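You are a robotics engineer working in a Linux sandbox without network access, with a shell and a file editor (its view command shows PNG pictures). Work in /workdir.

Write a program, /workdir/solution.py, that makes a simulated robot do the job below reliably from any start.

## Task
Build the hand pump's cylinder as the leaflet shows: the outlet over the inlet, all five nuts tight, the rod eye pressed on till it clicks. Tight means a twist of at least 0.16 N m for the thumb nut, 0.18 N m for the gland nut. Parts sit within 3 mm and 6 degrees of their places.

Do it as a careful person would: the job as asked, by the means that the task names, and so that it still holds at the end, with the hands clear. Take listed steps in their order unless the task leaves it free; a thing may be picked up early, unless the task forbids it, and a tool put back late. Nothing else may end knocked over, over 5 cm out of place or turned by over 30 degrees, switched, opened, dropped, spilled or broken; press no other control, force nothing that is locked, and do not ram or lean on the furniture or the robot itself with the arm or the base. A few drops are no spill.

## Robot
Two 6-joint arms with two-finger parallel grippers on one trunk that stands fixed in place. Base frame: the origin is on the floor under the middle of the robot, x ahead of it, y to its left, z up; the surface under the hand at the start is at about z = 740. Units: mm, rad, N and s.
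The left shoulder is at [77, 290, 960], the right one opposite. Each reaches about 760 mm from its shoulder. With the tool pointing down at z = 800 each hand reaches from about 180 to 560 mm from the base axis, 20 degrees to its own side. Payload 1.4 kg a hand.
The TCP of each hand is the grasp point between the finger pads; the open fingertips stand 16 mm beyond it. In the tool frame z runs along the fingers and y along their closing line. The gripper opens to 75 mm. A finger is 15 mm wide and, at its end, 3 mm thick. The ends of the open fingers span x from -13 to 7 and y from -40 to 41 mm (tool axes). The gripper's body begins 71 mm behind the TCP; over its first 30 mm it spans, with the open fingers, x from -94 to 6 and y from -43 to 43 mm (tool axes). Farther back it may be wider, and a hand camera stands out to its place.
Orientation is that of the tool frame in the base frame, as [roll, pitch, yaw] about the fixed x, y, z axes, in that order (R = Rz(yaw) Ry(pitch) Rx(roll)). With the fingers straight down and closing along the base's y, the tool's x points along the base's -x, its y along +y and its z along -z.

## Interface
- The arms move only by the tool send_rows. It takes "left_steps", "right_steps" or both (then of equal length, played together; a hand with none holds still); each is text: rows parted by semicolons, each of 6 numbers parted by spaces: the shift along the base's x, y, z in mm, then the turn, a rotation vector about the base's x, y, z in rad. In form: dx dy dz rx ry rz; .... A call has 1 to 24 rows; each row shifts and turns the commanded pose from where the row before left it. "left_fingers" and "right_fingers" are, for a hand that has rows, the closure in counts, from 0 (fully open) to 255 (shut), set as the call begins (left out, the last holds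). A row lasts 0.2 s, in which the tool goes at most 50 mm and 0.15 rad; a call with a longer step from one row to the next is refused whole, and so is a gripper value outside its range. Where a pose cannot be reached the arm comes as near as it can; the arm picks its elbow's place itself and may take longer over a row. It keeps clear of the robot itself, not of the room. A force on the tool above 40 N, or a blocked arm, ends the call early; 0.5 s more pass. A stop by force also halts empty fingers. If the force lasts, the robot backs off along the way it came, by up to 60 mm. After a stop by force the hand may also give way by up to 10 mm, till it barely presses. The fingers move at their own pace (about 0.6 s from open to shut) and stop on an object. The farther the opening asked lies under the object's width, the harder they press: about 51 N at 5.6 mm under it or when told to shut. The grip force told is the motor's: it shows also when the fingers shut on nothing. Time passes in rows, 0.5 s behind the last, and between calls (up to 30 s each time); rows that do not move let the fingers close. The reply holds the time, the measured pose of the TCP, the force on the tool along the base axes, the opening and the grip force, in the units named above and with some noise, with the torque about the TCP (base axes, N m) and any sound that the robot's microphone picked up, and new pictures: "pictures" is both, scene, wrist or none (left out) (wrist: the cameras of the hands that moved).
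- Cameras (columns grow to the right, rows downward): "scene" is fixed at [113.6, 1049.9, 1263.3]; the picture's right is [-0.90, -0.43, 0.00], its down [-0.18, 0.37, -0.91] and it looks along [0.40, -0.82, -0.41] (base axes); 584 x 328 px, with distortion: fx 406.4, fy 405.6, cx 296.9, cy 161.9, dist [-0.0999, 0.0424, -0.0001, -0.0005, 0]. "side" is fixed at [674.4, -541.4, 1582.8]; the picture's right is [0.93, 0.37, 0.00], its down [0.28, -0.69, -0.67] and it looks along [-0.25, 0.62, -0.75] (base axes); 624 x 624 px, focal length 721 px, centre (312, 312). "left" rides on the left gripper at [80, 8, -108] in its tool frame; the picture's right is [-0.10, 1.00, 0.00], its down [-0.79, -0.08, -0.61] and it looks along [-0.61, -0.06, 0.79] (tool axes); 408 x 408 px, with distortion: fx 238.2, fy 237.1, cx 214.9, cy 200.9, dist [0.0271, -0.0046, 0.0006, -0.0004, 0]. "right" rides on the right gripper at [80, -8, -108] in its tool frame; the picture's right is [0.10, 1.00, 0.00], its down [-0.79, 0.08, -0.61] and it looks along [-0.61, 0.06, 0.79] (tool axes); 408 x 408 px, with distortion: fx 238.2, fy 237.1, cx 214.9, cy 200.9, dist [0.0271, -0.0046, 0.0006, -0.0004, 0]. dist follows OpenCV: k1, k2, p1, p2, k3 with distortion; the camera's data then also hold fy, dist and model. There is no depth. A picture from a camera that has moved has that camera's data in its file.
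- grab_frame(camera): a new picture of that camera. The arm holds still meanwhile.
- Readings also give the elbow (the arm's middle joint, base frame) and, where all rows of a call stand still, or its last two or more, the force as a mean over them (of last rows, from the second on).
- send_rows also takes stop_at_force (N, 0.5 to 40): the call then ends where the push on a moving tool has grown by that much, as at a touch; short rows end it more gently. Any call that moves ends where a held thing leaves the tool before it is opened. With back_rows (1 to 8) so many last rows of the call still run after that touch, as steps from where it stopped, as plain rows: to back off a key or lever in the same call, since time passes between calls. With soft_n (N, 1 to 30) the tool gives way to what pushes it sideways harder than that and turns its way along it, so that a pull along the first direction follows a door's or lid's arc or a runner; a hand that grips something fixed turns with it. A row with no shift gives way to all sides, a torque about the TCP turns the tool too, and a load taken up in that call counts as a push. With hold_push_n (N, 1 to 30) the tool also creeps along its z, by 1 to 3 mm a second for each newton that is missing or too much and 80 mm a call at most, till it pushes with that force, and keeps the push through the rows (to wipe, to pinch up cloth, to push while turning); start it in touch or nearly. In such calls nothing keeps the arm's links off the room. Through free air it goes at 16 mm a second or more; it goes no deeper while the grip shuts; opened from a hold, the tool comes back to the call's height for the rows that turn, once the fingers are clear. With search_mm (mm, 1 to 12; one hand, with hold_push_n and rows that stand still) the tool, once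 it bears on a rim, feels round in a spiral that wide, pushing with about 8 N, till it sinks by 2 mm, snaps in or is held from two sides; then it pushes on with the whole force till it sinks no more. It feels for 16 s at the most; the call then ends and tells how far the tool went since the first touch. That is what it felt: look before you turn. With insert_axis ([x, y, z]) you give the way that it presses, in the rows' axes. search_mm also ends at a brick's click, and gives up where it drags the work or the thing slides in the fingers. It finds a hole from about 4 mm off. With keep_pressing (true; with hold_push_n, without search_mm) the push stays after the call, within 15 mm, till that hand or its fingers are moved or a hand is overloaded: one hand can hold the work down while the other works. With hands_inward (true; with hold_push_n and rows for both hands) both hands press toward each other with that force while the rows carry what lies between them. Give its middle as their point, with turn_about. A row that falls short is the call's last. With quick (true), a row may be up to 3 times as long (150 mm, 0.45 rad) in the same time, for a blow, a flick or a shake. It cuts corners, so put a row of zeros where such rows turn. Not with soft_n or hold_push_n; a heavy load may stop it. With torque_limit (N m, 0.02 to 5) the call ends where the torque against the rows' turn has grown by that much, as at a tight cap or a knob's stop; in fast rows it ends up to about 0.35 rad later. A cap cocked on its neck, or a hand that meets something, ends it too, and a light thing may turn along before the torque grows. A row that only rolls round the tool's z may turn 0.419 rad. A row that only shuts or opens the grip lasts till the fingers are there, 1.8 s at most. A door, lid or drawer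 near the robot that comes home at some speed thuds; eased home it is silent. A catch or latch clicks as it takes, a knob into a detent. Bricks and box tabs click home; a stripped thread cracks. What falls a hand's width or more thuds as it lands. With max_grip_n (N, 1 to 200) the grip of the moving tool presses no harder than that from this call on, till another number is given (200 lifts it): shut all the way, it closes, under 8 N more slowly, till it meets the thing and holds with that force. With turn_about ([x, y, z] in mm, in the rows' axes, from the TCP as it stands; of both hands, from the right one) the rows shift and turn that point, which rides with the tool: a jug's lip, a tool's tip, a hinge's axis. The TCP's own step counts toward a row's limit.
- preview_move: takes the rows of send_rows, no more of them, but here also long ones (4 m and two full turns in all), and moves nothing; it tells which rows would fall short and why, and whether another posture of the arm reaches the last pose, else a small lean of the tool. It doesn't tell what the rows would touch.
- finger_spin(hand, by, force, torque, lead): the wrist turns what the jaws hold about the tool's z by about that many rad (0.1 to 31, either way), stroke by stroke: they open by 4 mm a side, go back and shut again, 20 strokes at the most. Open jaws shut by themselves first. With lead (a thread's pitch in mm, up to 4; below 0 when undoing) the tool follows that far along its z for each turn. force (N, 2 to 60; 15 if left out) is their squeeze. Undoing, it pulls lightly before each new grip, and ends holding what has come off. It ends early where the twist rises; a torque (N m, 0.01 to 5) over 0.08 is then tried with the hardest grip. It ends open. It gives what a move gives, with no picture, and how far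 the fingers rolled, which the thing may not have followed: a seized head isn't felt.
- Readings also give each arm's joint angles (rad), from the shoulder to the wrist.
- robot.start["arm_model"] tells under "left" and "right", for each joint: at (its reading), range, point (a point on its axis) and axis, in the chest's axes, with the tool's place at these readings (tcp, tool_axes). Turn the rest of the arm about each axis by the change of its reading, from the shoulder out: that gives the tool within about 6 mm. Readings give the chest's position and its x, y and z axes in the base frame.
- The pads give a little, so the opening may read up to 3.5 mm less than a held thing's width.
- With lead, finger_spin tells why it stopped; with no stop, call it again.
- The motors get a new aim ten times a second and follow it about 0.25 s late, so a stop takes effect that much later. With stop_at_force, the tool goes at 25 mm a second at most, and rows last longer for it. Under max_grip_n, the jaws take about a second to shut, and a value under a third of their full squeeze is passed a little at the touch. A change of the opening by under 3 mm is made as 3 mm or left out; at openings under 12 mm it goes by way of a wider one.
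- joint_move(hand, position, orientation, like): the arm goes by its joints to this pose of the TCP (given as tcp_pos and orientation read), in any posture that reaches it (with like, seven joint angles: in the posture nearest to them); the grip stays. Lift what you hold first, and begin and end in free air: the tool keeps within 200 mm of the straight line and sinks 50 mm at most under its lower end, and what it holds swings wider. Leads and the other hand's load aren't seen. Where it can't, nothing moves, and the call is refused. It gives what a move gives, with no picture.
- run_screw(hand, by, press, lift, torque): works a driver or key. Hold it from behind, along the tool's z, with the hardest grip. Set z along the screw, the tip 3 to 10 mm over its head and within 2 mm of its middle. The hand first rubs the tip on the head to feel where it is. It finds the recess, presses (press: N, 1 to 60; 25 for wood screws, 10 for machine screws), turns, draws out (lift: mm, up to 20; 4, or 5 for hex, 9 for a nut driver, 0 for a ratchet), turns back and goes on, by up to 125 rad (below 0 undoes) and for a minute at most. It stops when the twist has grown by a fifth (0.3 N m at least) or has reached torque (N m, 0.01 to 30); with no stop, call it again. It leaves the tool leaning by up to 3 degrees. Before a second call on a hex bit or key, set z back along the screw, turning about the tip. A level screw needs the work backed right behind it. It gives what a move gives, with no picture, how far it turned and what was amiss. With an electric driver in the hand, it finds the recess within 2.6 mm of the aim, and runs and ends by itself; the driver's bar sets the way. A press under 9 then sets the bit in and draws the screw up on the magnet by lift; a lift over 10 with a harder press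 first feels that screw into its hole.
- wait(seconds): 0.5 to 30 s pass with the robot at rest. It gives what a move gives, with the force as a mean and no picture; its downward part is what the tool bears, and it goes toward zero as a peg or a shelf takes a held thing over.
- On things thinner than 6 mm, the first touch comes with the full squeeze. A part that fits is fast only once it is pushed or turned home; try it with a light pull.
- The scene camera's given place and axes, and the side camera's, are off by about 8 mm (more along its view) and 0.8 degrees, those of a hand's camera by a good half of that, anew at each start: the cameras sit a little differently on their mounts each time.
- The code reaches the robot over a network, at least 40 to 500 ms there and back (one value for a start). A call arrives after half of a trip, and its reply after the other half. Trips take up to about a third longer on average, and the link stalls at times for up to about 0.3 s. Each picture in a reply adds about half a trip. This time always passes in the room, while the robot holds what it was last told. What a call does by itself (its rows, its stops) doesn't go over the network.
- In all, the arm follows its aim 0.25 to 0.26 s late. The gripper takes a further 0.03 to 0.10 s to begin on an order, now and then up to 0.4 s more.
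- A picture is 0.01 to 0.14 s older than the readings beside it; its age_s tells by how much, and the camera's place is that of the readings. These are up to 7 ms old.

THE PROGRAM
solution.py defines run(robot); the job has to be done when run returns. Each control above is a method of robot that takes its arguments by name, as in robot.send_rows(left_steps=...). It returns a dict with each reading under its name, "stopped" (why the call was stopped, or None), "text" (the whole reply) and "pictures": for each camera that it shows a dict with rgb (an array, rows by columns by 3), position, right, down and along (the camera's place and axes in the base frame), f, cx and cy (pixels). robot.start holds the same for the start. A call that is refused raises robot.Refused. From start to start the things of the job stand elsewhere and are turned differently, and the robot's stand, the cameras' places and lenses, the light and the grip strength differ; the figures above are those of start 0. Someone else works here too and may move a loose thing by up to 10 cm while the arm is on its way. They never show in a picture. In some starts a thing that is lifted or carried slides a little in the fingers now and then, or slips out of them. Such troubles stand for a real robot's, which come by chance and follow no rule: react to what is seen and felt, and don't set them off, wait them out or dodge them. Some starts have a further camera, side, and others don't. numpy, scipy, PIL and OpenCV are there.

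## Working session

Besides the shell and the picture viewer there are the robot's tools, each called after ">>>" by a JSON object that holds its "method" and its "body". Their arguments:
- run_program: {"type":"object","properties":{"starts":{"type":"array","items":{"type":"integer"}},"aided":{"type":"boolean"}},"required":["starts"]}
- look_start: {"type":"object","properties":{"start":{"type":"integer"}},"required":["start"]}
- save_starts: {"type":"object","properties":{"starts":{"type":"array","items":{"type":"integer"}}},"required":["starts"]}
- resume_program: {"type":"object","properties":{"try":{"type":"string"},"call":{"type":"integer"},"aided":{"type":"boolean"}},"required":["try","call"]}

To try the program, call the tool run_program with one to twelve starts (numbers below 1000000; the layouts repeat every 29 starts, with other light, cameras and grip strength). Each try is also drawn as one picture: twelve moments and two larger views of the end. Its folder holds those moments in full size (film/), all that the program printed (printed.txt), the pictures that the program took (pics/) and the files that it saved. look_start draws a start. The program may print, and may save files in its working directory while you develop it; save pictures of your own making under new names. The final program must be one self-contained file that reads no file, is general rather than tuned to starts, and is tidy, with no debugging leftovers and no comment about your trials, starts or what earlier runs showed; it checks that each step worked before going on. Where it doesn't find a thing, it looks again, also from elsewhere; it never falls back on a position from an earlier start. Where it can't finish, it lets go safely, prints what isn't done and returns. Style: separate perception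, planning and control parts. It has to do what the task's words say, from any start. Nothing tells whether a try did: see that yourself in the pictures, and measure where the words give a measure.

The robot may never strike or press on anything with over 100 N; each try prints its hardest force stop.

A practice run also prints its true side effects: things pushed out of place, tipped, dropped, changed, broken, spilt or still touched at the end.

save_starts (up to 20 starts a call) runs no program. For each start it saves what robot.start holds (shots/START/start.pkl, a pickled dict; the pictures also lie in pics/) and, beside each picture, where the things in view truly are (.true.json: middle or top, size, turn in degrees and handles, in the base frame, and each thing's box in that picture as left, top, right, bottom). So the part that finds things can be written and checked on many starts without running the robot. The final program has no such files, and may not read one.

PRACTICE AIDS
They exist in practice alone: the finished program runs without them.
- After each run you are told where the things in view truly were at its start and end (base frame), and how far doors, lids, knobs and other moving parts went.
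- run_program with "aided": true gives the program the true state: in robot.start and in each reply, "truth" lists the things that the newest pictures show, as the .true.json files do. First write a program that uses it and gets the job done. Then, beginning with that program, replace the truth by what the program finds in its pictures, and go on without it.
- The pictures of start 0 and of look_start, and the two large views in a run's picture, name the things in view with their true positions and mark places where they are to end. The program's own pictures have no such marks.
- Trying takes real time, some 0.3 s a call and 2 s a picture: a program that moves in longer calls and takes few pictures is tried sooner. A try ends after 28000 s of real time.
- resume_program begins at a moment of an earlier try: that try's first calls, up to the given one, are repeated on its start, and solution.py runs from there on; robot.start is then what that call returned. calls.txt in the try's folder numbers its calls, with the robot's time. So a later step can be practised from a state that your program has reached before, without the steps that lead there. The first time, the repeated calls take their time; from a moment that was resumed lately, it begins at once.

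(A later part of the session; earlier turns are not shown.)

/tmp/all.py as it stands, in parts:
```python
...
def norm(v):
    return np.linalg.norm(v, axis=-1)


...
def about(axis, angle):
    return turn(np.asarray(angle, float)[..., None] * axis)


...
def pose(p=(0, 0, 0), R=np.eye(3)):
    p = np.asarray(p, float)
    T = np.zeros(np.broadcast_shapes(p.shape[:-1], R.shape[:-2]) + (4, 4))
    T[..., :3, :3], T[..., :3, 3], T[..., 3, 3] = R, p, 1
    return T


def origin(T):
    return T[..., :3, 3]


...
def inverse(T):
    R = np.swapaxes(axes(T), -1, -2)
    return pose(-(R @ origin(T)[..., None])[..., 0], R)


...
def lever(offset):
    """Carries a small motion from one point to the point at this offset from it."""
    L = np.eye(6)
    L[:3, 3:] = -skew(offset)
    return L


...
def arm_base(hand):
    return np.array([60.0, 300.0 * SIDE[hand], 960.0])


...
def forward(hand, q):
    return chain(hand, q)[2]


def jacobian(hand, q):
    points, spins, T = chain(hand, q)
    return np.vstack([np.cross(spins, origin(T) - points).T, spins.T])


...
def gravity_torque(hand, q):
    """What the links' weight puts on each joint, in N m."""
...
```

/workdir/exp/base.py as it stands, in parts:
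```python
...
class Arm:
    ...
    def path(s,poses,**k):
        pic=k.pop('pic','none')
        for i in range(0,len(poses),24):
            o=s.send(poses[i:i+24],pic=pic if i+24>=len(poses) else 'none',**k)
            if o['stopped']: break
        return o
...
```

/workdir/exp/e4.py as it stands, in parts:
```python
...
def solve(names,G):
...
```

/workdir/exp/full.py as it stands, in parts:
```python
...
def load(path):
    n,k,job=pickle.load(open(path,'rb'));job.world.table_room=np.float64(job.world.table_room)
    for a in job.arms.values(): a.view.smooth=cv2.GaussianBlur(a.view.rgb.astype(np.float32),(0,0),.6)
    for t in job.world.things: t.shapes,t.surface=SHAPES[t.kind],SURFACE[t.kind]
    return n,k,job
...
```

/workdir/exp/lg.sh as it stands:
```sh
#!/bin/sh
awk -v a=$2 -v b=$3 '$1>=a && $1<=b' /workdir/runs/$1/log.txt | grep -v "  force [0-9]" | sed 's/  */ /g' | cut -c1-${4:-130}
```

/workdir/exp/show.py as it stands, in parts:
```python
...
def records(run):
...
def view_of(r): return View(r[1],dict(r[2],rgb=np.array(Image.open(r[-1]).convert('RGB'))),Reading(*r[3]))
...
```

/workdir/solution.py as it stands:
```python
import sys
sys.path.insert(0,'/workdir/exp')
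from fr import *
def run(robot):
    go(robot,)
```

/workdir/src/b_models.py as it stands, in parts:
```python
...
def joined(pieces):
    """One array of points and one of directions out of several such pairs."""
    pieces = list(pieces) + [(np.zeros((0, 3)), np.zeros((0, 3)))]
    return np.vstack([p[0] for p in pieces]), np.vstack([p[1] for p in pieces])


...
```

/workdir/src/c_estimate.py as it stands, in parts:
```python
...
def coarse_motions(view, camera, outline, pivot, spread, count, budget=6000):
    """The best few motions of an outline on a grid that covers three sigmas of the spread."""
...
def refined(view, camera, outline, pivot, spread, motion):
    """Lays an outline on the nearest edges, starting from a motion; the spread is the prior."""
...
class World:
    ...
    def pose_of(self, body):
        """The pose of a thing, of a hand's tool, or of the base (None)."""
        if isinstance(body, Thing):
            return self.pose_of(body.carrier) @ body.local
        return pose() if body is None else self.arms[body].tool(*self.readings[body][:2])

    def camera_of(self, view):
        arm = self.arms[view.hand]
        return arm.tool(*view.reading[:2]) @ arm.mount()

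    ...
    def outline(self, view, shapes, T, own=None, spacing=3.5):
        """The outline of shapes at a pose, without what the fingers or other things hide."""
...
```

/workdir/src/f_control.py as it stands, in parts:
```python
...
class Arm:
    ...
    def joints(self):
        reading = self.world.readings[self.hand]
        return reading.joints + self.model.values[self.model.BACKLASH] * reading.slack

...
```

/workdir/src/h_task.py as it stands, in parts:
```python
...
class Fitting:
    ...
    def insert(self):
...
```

```bash
cd /workdir/exp; export OMP_NUM_THREADS=1; ./lg.sh 033_start0 161 180 | grep -v spot; python3 - <<'E'
from show import *
for r in records('033_start0'):
    if r[1]=='left' and (95<r[0]<105 or 157<r[0]<172):
        v=r[4]['left'];f=[t[3] for t in r[5] if t[3]]
        print(r[0],r[3][0].round(2),r[3][1].round(1),' '.join(f'{x[0]:.1f}/{x[2]:.0f}' for x in f[:7]),r[2].get('age_s'))
E
```

```text
 161 hover barrel seal ((0.22), (9.1), 130)
 161 !! the barrel seal is not where it was.
 166 move barrel seal right [ 5.87 20. 0.13] from [527.31 -41.52 760.56] 0 to [418. -72. 752.]
 168 hover barrel seal ((0.89), (0.2), 174)
 170 miss [-0.63 -0.11 1.44]
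 171 width 4.1
 172 moved barrel seal [ 1.5 0.84 0.92 -0.16 0.06 -0.04] 0.42 10.54 0.83
 172 held ((0.84), (0.0), 182) [-1.95 -0.03 -0.24 0.12 0.13 -0. ] 3.8
 175 put [-0.24 0.3 0.61 -0. 0. -0. ]
 177 move barrel seal left [ 3.84 10. 0.38] from [418.46 -72.06 752.06] 0 to None
 179 hover barrel seal ((0.9), (0.2), 150)
97 [ 0.31  0.24  1.69  1.04  1.58 -0.18] [-0.7 -1.  -1.   1.   1.   1. ] 1.0/0 0.7/1 0.9/0 0.4/1 0.7/0 0.025
98 [0.57 0.46 1.57 1.14 1.97 0.74] [ 0.8  1.  -1.   1.   1.   0.9] 0.9/1 0.7/1 0.8/5 0.5/2 0.9/0 0.8/0 0.045
99 [0.55 1.22 0.6  1.19 1.42 1.81] [ 0.8  1.  -1.   1.  -1.   1. ] 0.4/27 0.2/2 0.1/5 0.2/9 0.1/5 0.1/0 0.031
100 [0.67 0.99 0.78 1.09 1.6  1.26] [ 0.8 -1.  -1.   0.1  1.  -1. ] 0.9/31 0.8/13 0.9/4 0.9/14 0.9/3 0.7/1 0.039
101 [ 0.64  0.99  0.75  1.11  1.58 -1.16] [-0.8 -1.  -0.9  0.7 -0.9 -1. ] 0.6/4 0.3/11 0.3/2 0.2/0 0.3/4 0.03
102 [0.66 0.97 0.82 1.07 1.6  0.04] [ 0.8 -1.   0.3 -0.7  0.9  1. ] 0.9/12 0.9/1 0.8/1 0.9/1 0.8/1 0.8/0 0.042
103 [ 0.68  0.97  0.88  0.79  1.62 -0.31] [ 0.8 -1.   1.  -1.   0.9 -1. ] 1.0/2 0.8/1 0.9/0 0.8/0 0.7/0 0.035
104 [0.71 1.05 0.73 1.1  2.   1.65] [ 0.6  1.  -1.   1.   1.   0.9] 0.9/22 0.9/3 0.9/8 0.9/13 0.9/1 0.024
161 [0.55 1.24 0.57 1.19 1.42 1.82] [ 0.9  1.  -1.   0.4 -1.   1. ] 0.5/40 0.1/2 0.1/4 0.1/2 0.2/9 0.02
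162 [0.67 1.   0.77 1.11 1.6  1.25] [ 0.9 -1.  -0.9 -0.5  0.9 -1. ] 0.8/20 0.8/5 0.9/2 0.8/1 0.9/1 0.8/2 0.018
163 [ 0.64  1.    0.73  1.12  1.58 -1.17] [-0.7 -1.  -0.9  0.8 -1.  -1. ] 0.6/4 0.3/11 0.3/1 0.3/1 0.2/7 0.045
164 [0.66 0.99 0.79 1.09 1.6  0.04] [ 0.8 -1.   1.  -1.   1.   1. ] 0.9/18 0.9/2 0.8/2 0.9/0 0.8/1 0.8/0 0.048
165 [ 0.76  1.02  0.83  0.81  1.63 -0.68] [ 0.9  1.   0.6 -0.9  1.  -1. ] 1.0/2 0.9/1 0.8/0 0.9/0 0.7/1 0.041
166 [0.79 1.05 0.78 0.85 2.   0.8 ] [0.9 1.  0.2 0.9 1.  1. ] 0.9/1 0.9/0 0.9/1 0.9/0 0.7/1 0.019
```

```bash
cd /workdir/exp; export OMP_NUM_THREADS=1; cat > res.py <<'E'
from show import *
import full
lib.log=lambda *a:None
def joint_residuals(run,ck,a,b,hand='left'):
    n,k,job=full.load(f'/workdir/runs/{run}/ck_{ck}.pkl');W=job.world;out=[]
    for r in records(run):
        if r[1]!=hand or not a<=r[0]<=b: continue
        v=view_of(r);W.readings[hand]=v.reading;A=W.arms[hand];A.values[A.LOCAL]=0;cam=W.camera_of(v);T=W.pose_of(hand)
        o=Outline(*joined(W.outline(v,t.shapes,W.pose_of(t),t) for t in W.things if t.kind not in('barrel','ball')))
        if len(o.points)<100: continue
        J=jacobian(hand,v.reading.joints);S=J@np.diag([.008,.008,.008,.02,.015,.015])**2@J.T
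        f=max((refined(v,cam,o,origin(T),S,m) for m in coarse_motions(v,cam,o,origin(T),S,6,30000)),key=lambda f:f.quality)
        f=refined(v,cam,o,origin(T),S,f.motion);out.append((r[0],v.reading,-np.linalg.solve(J,f.motion),f.quality))
    return out
if __name__=='__main__':
    for n,rd,d,q in joint_residuals(sys.argv[1],*map(int,sys.argv[2:5])):
        if q>.45: print(n,rd.joints.round(2),gravity_torque('left',rd.joints)[1:5].round(1),(d*1e3).round(0),round(q,2))
E
python3 res.py 033_start0 98 94 112
```

```text
95 [ 0.32  0.29  1.87  0.8   1.58 -0.17] [ 7.5  5.1  0.3 -0. ] [ 1. -2. -1.  6.  1.  3.] 0.71
97 [ 0.31  0.24  1.69  1.04  1.58 -0.18] [ 7.4  5.3  0.3 -0. ] [ 2. -2. -2.  5.  1.  3.] 0.73
98 [0.57 0.46 1.57 1.14 1.97 0.74] [ 8.7  4.9 -0.1 -0.2] [-3. -1. -0. -2. -4. -5.] 0.74
99 [0.55 1.22 0.6  1.19 1.42 1.81] [13.3  5.3  0.2  0.1] [ 24. -14.  37.  13.   6.  20.] 0.58
100 [0.67 0.99 0.78 1.09 1.6  1.26] [12.7  5.5  0.5 -0. ] [ 7. -9. 18.  0.  0.  7.] 0.85
101 [ 0.64  0.99  0.75  1.11  1.58 -1.16] [12.7  5.6  0.5 -0. ] [  6. -11.  25.  -2. -10.   4.] 0.76
102 [0.66 0.97 0.82 1.07 1.6  0.04] [12.6  5.5  0.5 -0. ] [ 4. -9. 18. -3. -2.  1.] 0.82
103 [ 0.68  0.97  0.88  0.79  1.62 -0.31] [12.9  5.9  0.8 -0. ] [  0. -10.  20. -11.  -3.  -1.] 0.82
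104 [0.71 1.05 0.73 1.1  2.   1.65] [12.9  5.5  0.4 -0.3] [ 9. -7. 17.  6.  0. 10.] 0.89
105 [0.57 1.14 0.96 0.39 1.13 1.64] [13.6  5.9  1.   0.2] [  5. -11.  17.   3.   1.   4.] 0.79
```

```bash
cd /workdir/exp; export OMP_NUM_THREADS=1; cat > /tmp/t.py <<'E'
import sys;sys.path.insert(0,'/workdir/exp')
from res import *
n,k,job=full.load(f'/workdir/runs/033_start0/ck_98.pkl');W=job.world;hand='left'
for r in records('033_start0'):
    if r[1]!=hand or not (r[0] in(99,100,101,104,161) or (r[3][0][2]<1.05 and r[0]<98)): continue
    v=view_of(r);W.readings[hand]=v.reading;A=W.arms[hand];A.values[A.LOCAL]=0;cam=W.camera_of(v);T=W.pose_of(hand)
    o=Outline(*joined(W.outline(v,t.shapes,W.pose_of(t),t) for t in W.things if t.kind not in('barrel','ball','foot')))
    if len(o.points)<100: continue
    S=np.diag([6,6,4,.01,.01,.01])**2
    f=max((refined(v,cam,o,origin(T),S*25,m) for m in coarse_motions(v,cam,o,origin(T),S,6,30000)),key=lambda f:f.quality)
    for _ in range(3): f=refined(v,cam,o,origin(T),S*25,f.motion)
    R=about(EZ,-v.reading.joints[0]);p=r[2];c=pose(p['position'],np.c_[p['right'],p['down'],p['along']])
    print(r[0],v.reading.joints.round(2),origin(T)[2].round(),-f.motion[:3]@R,(-f.motion[3:]@R*1e3).round(),round(f.quality,2),origin(inverse(forward(hand,v.reading.joints))@c).round(1))
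print(A.values[:6],A.values[6:12]*1e3,A.values[24:30]*1e3,A.values[30:])
E
python3 /tmp/t.py
```

```text
81 [0.34 1.11 0.9  0.52 1.59 0.02] 794.0 [-4.95 -4.98 -3.36] [ -3.  -2. -11.] 0.81 [  79.2    7.7 -108.5]
91 [0.33 1.16 0.84 0.55 1.59 0.01] 778.0 [-6.07 -6.95 -5.42] [ -5.   2. -13.] 0.82 [  79.4    7.9 -108.3]
99 [0.55 1.22 0.6  1.19 1.42 1.81] 810.0 [-11.92 -11.53  -4.01] [-6. 18. -8.] 0.76 [  79.2    7.9 -108.1]
100 [0.67 0.99 0.78 1.09 1.6  1.26] 866.0 [-3.75 -3.89 -1.06] [-1.  6. -1.] 0.85 [  79.     7.6 -108. ]
101 [ 0.64  0.99  0.75  1.11  1.58 -1.16] 877.0 [-4.47 -5.08 -2.03] [-11.   8.  -5.] 0.77 [  79.2    8.1 -108. ]
104 [0.71 1.05 0.73 1.1  2.   1.65] 851.0 [-4.09 -4.9  -1.88] [-2.  8. -2.] 0.89 [  78.8    7.7 -108.2]
161 [0.55 1.24 0.57 1.19 1.42 1.82] 813.0 [-12.41 -12.29  -4.49] [ -7.  17. -10.] 0.77 [  79.     7.8 -108.2]
[13.72  2.81 -5.18 -0.   -0.03  0.  ] [ -7.81  21.7   -5.98  77.44 -28.25 -22.99] [ 0.    0.83  0.27 10.51  7.99  0.  ] [ 0.55 -0.89  4.8  -0.    0.    0.  ]
```

```bash
cd /workdir/exp; export OMP_NUM_THREADS=1; cat > far.py <<'E'
from res import *
D=[]
for run in sys.argv[1:]:
  ck=min(int(f.split('_')[-1][:-4]) for f in glob.glob(f'/workdir/runs/{run}/ck_*'));n,k,job=full.load(f'/workdir/runs/{run}/ck_{ck}.pkl');W=job.world;seen=[]
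  for r in records(run):
    hand=r[1];q=r[3][0]
    if r[0]<25 or r[0]>330 or any(h==hand and norm(q-p)<.12 for h,p in seen) or (r[0]>ck and q[2]>1.5): continue
    seen.append((hand,q));v=view_of(r);W.readings[hand]=v.reading;A=W.arms[hand];A.values[A.LOCAL]=0;cam=W.camera_of(v);T=W.pose_of(hand)
    now=[t for t in W.things if t.kind not in('barrel','ball') and any(k==t.kind and norm(origin(P)-origin(t.local))<4 for k,P,c,f in r[5]) or r[0]<=ck]
    o=Outline(*joined(W.outline(v,t.shapes,W.pose_of(t),t) for t in now))
    if len(o.points)<130: continue
    S=np.diag([6,6,4,.01,.01,.01])**2
    f=max((refined(v,cam,o,origin(T),S*25,m) for m in coarse_motions(v,cam,o,origin(T),S,4,15000)),key=lambda f:f.quality)
    for _ in range(2): f=refined(v,cam,o,origin(T),S*25,f.motion)
    if f.quality>.6: D.append((run,hand,r[0],q,forward(hand,q),T,-f.motion,f.information,v.reading.slack))
pickle.dump(D,open('/tmp/far.pkl','wb'))
for run,hand,n,q,F,T,m,I,_ in sorted(D,key=lambda d:(d[0],d[3][2])):
    if q[2]<1.15: print(run[-2:],hand[0],n,q[:4].round(2),round(norm(origin(F)-[77,290*SIDE[hand],960])),'model',(origin(T)-origin(F)).round(1),'res',m[:3].round(1),(m[3:]*1e3).round())
E
python3 far.py 033_start0 033_start1 033_start7 033_start2 033_start4
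```

```text
t0 l 139 [0.91 0.92 0.49 1.4 ] 485 model [  0.1  17.8 -11.3] res [-9.2 -1.6 -2. ] [ 1. 13. -5.]
t0 l 99 [0.55 1.22 0.6  1.19] 562 model [ 0.5 16.1 -7.6] res [-16.2  -3.7  -4.5] [ 4. 19. -8.]
t0 l 138 [0.95 0.84 0.63 1.35] 471 model [  2.   18.2 -10.9] res [-1.1  0.9 -1.5] [-1.  0.  0.]
t0 l 104 [0.71 1.05 0.73 1.1 ] 557 model [  0.1  18.2 -12.5] res [-6.3 -1.2 -2. ] [ 3. 10. -2.]
t0 r 126 [0.36 1.18 0.74 0.66] 637 model [-7.4 -1.4  1.8] res [3.1 1.8 0.9] [-17.  31.  -4.]
t0 l 101 [0.64 0.99 0.75 1.11] 532 model [ -0.8  14.2 -12. ] res [-6.7 -1.6 -2.4] [-3. 14. -4.]
t0 l 166 [0.79 1.05 0.78 0.85] 571 model [  2.7  20.4 -14.5] res [-2.   0.5 -0.9] [ 1.  2. -1.]
t0 l 100 [0.67 0.99 0.78 1.09] 534 model [ -0.1  18.  -11.6] res [-5.2 -0.8 -1.5] [4. 8. 0.]
t0 r 128 [0.43 1.15 0.79 0.6 ] 636 model [-5.  -1.   1.9] res [ 0.6  0.  -2.5] [12. -1. -7.]
t0 l 179 [0.79 1.11 0.8  0.98] 529 model [ 3.4 21.6 -8.7] res [-5.8  0.1 -0.8] [2. 5. 1.]
t0 l 102 [0.66 0.97 0.82 1.07] 502 model [ 0.1 18.1 -9.1] res [-4.  -0.1 -1.3] [ 1.  5. -2.]
t0 l 165 [0.76 1.02 0.83 0.81] 568 model [  3.1  19.5 -13.9] res [-1.9  0.7 -0.7] [-1.  2. -1.]
t0 l 290 [0.77 1.12 0.84 0.41] 637 model [  4.5  20.9 -20.2] res [-2.7 -1.5 -1.9] [-6.  0. -4.]
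t0 l 103 [0.68 0.97 0.88 0.79] 555 model [  1.   18.7 -14.2] res [-1.8  0.4 -1. ] [-4. -2. -1.]
t0 r 131 [0.33 1.03 0.89 0.83] 580 model [-6.2 -0.1  1.8] res [-0.2  0.1 -1.5] [-1. -4. -1.]
t0 l 81 [0.34 1.11 0.9  0.52] 606 model [ -2.9  13.4 -13.1] res [-6.6 -3.2 -4. ] [ -3.   1. -10.]
t0 r 168 [0.55 1.05 0.92 0.83] 539 model [-4.5  0.2  0.4] res [-0.2 -0.1  0.2] [-1.  1. -2.]
t0 r 132 [0.45 1.   0.95 0.81] 571 model [-6.2 -0.6  0.9] res [ 0.4  1.  -0.1] [-3.  3. -3.]
t0 l 105 [0.57 1.14 0.96 0.39] 632 model [  1.2  13.1 -16.7] res [-5.3 -1.  -0.8] [6. 0. 5.]
t0 r 129 [-0.01  0.96  0.97  1.31] 424 model [-3.3  0.7 -0.9] res [ 0.8 -0.4  0.3] [-0. -2.  0.]
t0 r 134 [0.5  0.98 0.98 0.8 ] 569 model [-4.1  0.7  1.6] res [ 1.3  0.1 -0.7] [-7.  2. -0.]
t1 l 27 [0.55 0.9  0.67 1.36] 508 model [-1.1  2.8 -1.3] res [-0.4 -0.5  0.4] [ 3. -1. -5.]
t1 l 259 [0.98 1.17 0.75 0.52] 633 model [ 0.9  5.4 -5.6] res [-0.8 -0.  -0.4] [-16.  -7.   5.]
t1 l 65 [0.61 0.85 0.79 1.14] 492 model [-0.4  3.9 -0.7] res [ 0.4 -0.4  0.2] [-3.  1.  2.]
t1 l 241 [0.96 1.14 0.79 0.51] 628 model [ 1.1  5.  -4.5] res [-0.5  0.2 -1.5] [-16.  -6.   6.]
t1 l 44 [0.88 1.04 0.82 0.87] 572 model [-3.4  1.5 -3.6] res [-0.4 -0.8 -0.5] [-1. -2. -1.]
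t1 l 43 [0.91 1.03 0.85 0.84] 570 model [ 1.1  3.4 -1.5] res [ 0.2  0.2 -0.2] [-4. -0. -0.]
t1 l 253 [0.98 0.95 0.93 0.87] 571 model [ 0.6  4.4 -6. ] res [-2.3 -0.8  0.2] [ 1. -6. 15.]
t1 l 40 [0.84 1.   0.95 0.79] 577 model [-2.8  2.1 -4.2] res [-0.2 -0.5  0.5] [ 2. -4.  4.]
t1 l 251 [0.96 0.95 0.95 0.83] 572 model [-2.2  0.4 -2.9] res [-3.3  2.4  0.5] [-8. -6. 15.]
t1 r 98 [0.74 1.06 0.97 0.73] 551 model [ 0.6 -6.6 -4.7] res [ 0.1 -0.1 -1.5] [-2. -1. -2.]
t1 l 42 [0.9  0.99 0.98 0.77] 578 model [ 2.   4.1 -4.7] res [ 0.7 -0.2 -0.3] [-2.  4.  0.]
t1 l 26 [0.54 0.7  1.   1.03] 476 model [-0.6  4.4 -0.3] res [-0.2 -0.5  0.5] [-0.  1. -1.]
t1 l 39 [0.92 0.89 1.08 1.  ] 514 model [-1.9  1.5 -2.8] res [-1.4 -0.  -0.6] [-2. -2. -4.]
t1 l 104 [0.5  0.99 1.09 0.87] 495 model [ 0.5  3.6 -0.2] res [-0.1  1.3 -0.8] [-5. 21. -7.]
t1 l 45 [1.34 0.88 1.11 1.02] 463 model [ 2.5  2.7 -3.5] res [-0.1  0.4  0.2] [2. 1. 1.]
t1 l 37 [1.1  0.85 1.12 0.99] 493 model [ 3.1  2.5 -3.8] res [ 0.2  0.3 -1.3] [-2.  4.  4.]
t1 l 36 [1.08 0.85 1.13 0.96] 493 model [ 1.   3.8 -4.2] res [ 0.6  0.2 -0. ] [ 0. -3.  3.]
t1 l 38 [1.13 0.94 1.14 0.74] 515 model [ 1.7  3.1 -0.6] res [0.4 0.6 0.3] [-3.  7. -2.]
t2 l 148 [0.28 1.17 0.72 1.24] 534 model [ 2.2 -5.4  4.5] res [ 1.7 -0.9  0. ] [7. 3. 2.]
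t4 l 87 [0.43 1.22 0.57 1.3 ] 514 model [ 0.1 -4.3  1.3] res [-1.6 -2.2 -1.2] [ 8.  5. -1.]
t4 r 54 [0.55 1.2  0.7  0.66] 626 model [ 3.  -6.4 -9.5] res [0.2 0.7 0.8] [-6. -2. -1.]
t4 l 151 [0.59 1.17 0.72 0.73] 596 model [-2.8 -1.4  2.1] res [-0.3  0.1 -1.8] [-3. -9.  0.]
t4 r 49 [0.32 0.97 0.91 1.06] 533 model [-2.3 -2.5 -0.4] res [-0.8 -0.5  0.7] [13. -3.  3.]
t4 l 69 [0.93 1.05 0.96 0.81] 539 model [-3.3 -2.  -1.6] res [-8.9 10.2  7.4] [-31.  20. -25.]
t4 r 45 [0.44 1.   1.09 0.42] 616 model [-1.4 -4.1 -6.3] res [-0.4  0.6  0.6] [-5. -5. -2.]
t4 r 47 [0.52 0.99 1.11 0.4 ] 617 model [ 0.9 -9.3 -7.2] res [ 0.6 -0.4 -0.1] [1. 1. 1.]
t7 r 91 [0.41 1.17 0.68 1.07] 527 model [-5.9 -4.9 -1.4] res [-1.1 -0.9  0.2] [2. 1. 1.]
t7 r 187 [0.2  1.08 0.85 0.98] 518 model [-5.5 -2.4 -1.4] res [-1.1  0.3  0.9] [-3.  5. -2.]
t7 l 129 [-0.08  0.89  0.9   1.  ] 508 model [-7.7  2.3  0.3] res [ 2.8 -3.   1.4] [19. 17. -0.]
t7 l 27 [0.67 0.71 0.98 1.3 ] 465 model [-6.5  2.2 -0.3] res [-0.1 -0.8 -0.7] [1. 2. 1.]
t7 l 78 [1.06 1.06 1.06 0.36] 610 model [-3.7  4.4 -3.4] res [ 1.3 -0.4 -1. ] [0. 0. 1.]
```

```bash
cd /workdir/exp; export OMP_NUM_THREADS=1; cat > /tmp/t.py <<'E'
import sys;sys.path.insert(0,'/workdir/exp')
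from res import *
D=pickle.load(open('/tmp/far.pkl','rb'));rows=[]
for run in sorted({d[0] for d in D}):
  ck=min(int(f.split('_')[-1][:-4]) for f in glob.glob(f'/workdir/runs/{run}/ck_*'));W=full.load(f'/workdir/runs/{run}/ck_{ck}.pkl')[2].world
  print(run,[(W.arms[h].values[:3].round(0),(W.arms[h].values[3:6]*1e3).round()) for h in SIDE])
  for r,hand,n,q,F,T,m,I,_ in D:
    if r!=run: continue
    e=lever(origin(F)-arm_base(hand))@W.arms[hand].values[:6];dq=np.linalg.solve(jacobian(hand,q),e)
    if abs(dq).max()>.115: rows.append((abs(dq).max(),run[-2:],hand[0],n,norm(dq),-(m[:3]@e[:3])/(e[:3]@e[:3]),dq[2]))
print('; '.join(f'{r[1]}{r[2]}{r[3]} {r[6]:.2f} {r[4]:.2f} f{r[5]:.2f}' for r in sorted(rows) if r[0]>.14 or r[1]!='t0'))
E
python3 /tmp/t.py
```

```text
033_start0 [(array([14.,  3., -6.]), array([ -2., -29.,   1.])), (array([-11.,   1.,  -2.]), array([ -2., -13.,  -0.]))]
033_start1 [(array([-1.,  1., -2.]), array([ -1., -15.,  -1.])), (array([ 2., -0., -1.]), array([ -2., -23.,  -0.]))]
033_start2 [(array([-8.,  6., -1.]), array([-1., -6., -1.])), (array([ 9.,  0., -0.]), array([ 2., -9., -1.]))]
033_start4 [(array([-6.,  3.,  1.]), array([ -1., -27.,  -0.])), (array([ 1.,  1., -1.]), array([  1., -28.,  -0.]))]
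033_start7 [(array([-9.,  1., -3.]), array([ -2., -16.,   0.])), (array([ 5., -4., -4.]), array([  3., -11.,  -0.]))]
t0r128 0.14 0.18 f0.16; t2l148 0.16 0.19 f0.19; t4l87 0.16 0.21 f0.09; t0r126 0.16 0.21 f0.20; t0l99 -0.20 0.24 f0.86
```

```bash
cd /workdir; ls; wc -l src/*.py; cat shim.sh; cat exp/full.py
```

```text
exp
old
pics
runs
shim.sh
shots
solution.py
src
start0
truth.py
v
   220 src/a_geometry.py
   257 src/b_models.py
   476 src/c_estimate.py
   329 src/d_detect.py
   408 src/e_plan.py
   179 src/f_control.py
   271 src/g_hands.py
   382 src/h_task.py
  2522 total
#!/bin/sh
# usage: shim.sh module "args"
printf "import sys\nsys.path.insert(0,'/workdir/exp')\nfrom $1 import *\ndef run(robot):\n    go(robot,$2)\n" > /workdir/solution.py
"""runs the builder with logging and checkpoints; RESUME=(path) to go on from one"""
from lib import *
import lib,traceback,resource
cv2.setNumThreads(1)
class Spy:
    def __init__(s,robot): s.r=robot;s.start=robot.start;s.n=0;s.Refused=robot.Refused;s.truth=[];s.clock=0;s.pics=0
    def __getattr__(s,name):
        f=getattr(s.r,name)
        def call(**k):
            o=f(**k);s.n+=1;s.clock=o.get('clock',s.clock);s.pics+=len(o.get('pictures') or {})
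            if o.get('truth'): s.truth=true_things(o['truth'])
            extra=[l for l in o['text'].split('\n') if l and not l.startswith(('left_','right_','chest','clock','stops so','left joints allow','right joints allow','truth'))]
            if extra: lib.log(f'[{s.n}]',' | '.join(extra)[:200])
            if os.path.exists('/workdir/STOP') or os.path.exists('STOP'): raise KeyboardInterrupt
            return o
        return call
SPY=[None];LOG=[None]
def log(*a):
    t=' '.join(str(np.round(x,2) if isinstance(x,(float,np.ndarray,np.floating)) else x) for x in a).replace('np.float64','').replace('np.float32','')
    LOG[0].write(f'{SPY[0].n:4d} {t}\n');LOG[0].flush()
def say(*a):
    log('!!',*a);print(f'[{SPY[0].n}]',*a)
lib.log=log;lib.print=say
def save(job,k):
    keep={}
    for h,a in job.arms.items():
        keep[h]=a.robot,a.reply,a.view._maps;a.robot=None;a.reply={k:v for k,v in a.reply.items() if k!='pictures'};a.view._maps=None
    room=job.world.table_room;job.world.table_room=np.float16(room);sm={h:a.view.smooth for h,a in job.arms.items()}
    for a in job.arms.values(): a.view.smooth=None
    pickle.dump((SPY[0].n,k,job),open(f'ck_{SPY[0].n}.pkl','wb'));job.world.table_room=room
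    for h,a in job.arms.items(): a.robot,a.reply,a.view._maps=keep[h];a.view.smooth=sm[h]
def load(path):
    n,k,job=pickle.load(open(path,'rb'));job.world.table_room=np.float64(job.world.table_room)
    for a in job.arms.values(): a.view.smooth=cv2.GaussianBlur(a.view.rgb.astype(np.float32),(0,0),.6)
    for t in job.world.things: t.shapes,t.surface=SHAPES[t.kind],SURFACE[t.kind]
    return n,k,job
_take=Arm.take
def take(self,reply):
    _take(self,reply)
    if self.hand in (reply.get('pictures') or {}):
        W=self.world;p={k:v for k,v in reply['pictures'][self.hand].items() if k!='rgb'}
        pickle.dump((SPY[0].n,self.hand,p,tuple(self.view.reading),{h:a.values.copy() for h,a in W.arms.items()},[(t.kind,W.pose_of(t),t.carrier if isinstance(t.carrier,str) else None,self.fits.get(t) and self.fits[t][3:]) for t in W.things],[t for _,_,t in SPY[0].truth]),open('views.pkl','ab'))
Arm.take=take
def truly(job,kind,p):
    T=[(norm(origin(P)[:2]-p[:2]),t) for k,P,t in SPY[0].truth if k==kind]
    if not T: return ''
    t=min(T,key=lambda x:x[0])[1];return f"z{t['foot_top_z'][0]-740:.0f}"+(f" tilt{t['tilt']}" if t['tilt']>1 and kind!='ball' else '')
def go(robot,resume=None,last=99,hook=None):
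    spy=SPY[0]=Spy(robot);LOG[0]=open('log.txt','w');out=[];t0=time.time()
    try:
        if resume:
            spy.n,k,job=load(resume)
            for a in job.arms.values(): a.robot=spy
            a=job.arms['left'];a.take({k:v for k,v in robot.start.items() if k!='pictures'});a.hold_here()
        else:
            job=Builder(spy);k=0;job.survey();out.append(f'survey@{spy.n} missing {job.world.missing()}')
            for t in job.world.things: log('have',t.kind,job.world.middle_of(t),int(np.degrees(tilt_of(t.local))),t.score)
            save(job,0)
        if hook: return hook(job)
        steps=job.steps()
        while k<min(last,len(steps)):
            verb,f,a=steps[k];log('=====',k,verb,a,spy.clock);job.attempt(f,*a);k+=1;save(job,k);th=job.fitted[(a+(None,))[:2]]
            out.append(f"{verb[0] if verb!='fit' else a[0]}@{spy.n} {truly(job,a[0],origin(job.world.pose_of(th)))}".strip())
        job.withdraw();out.append('END')
    except Mishap as e: say('Stopped',e);job.withdraw()
    except BaseException: log(traceback.format_exc());print(traceback.format_exc()[-700:])
    finally: print(', '.join(out),f't={spy.clock} pics={spy.pics} real={time.time()-t0:.0f} cpu={time.process_time():.0f} mem={resource.getrusage(0).ru_maxrss//1000}')
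```

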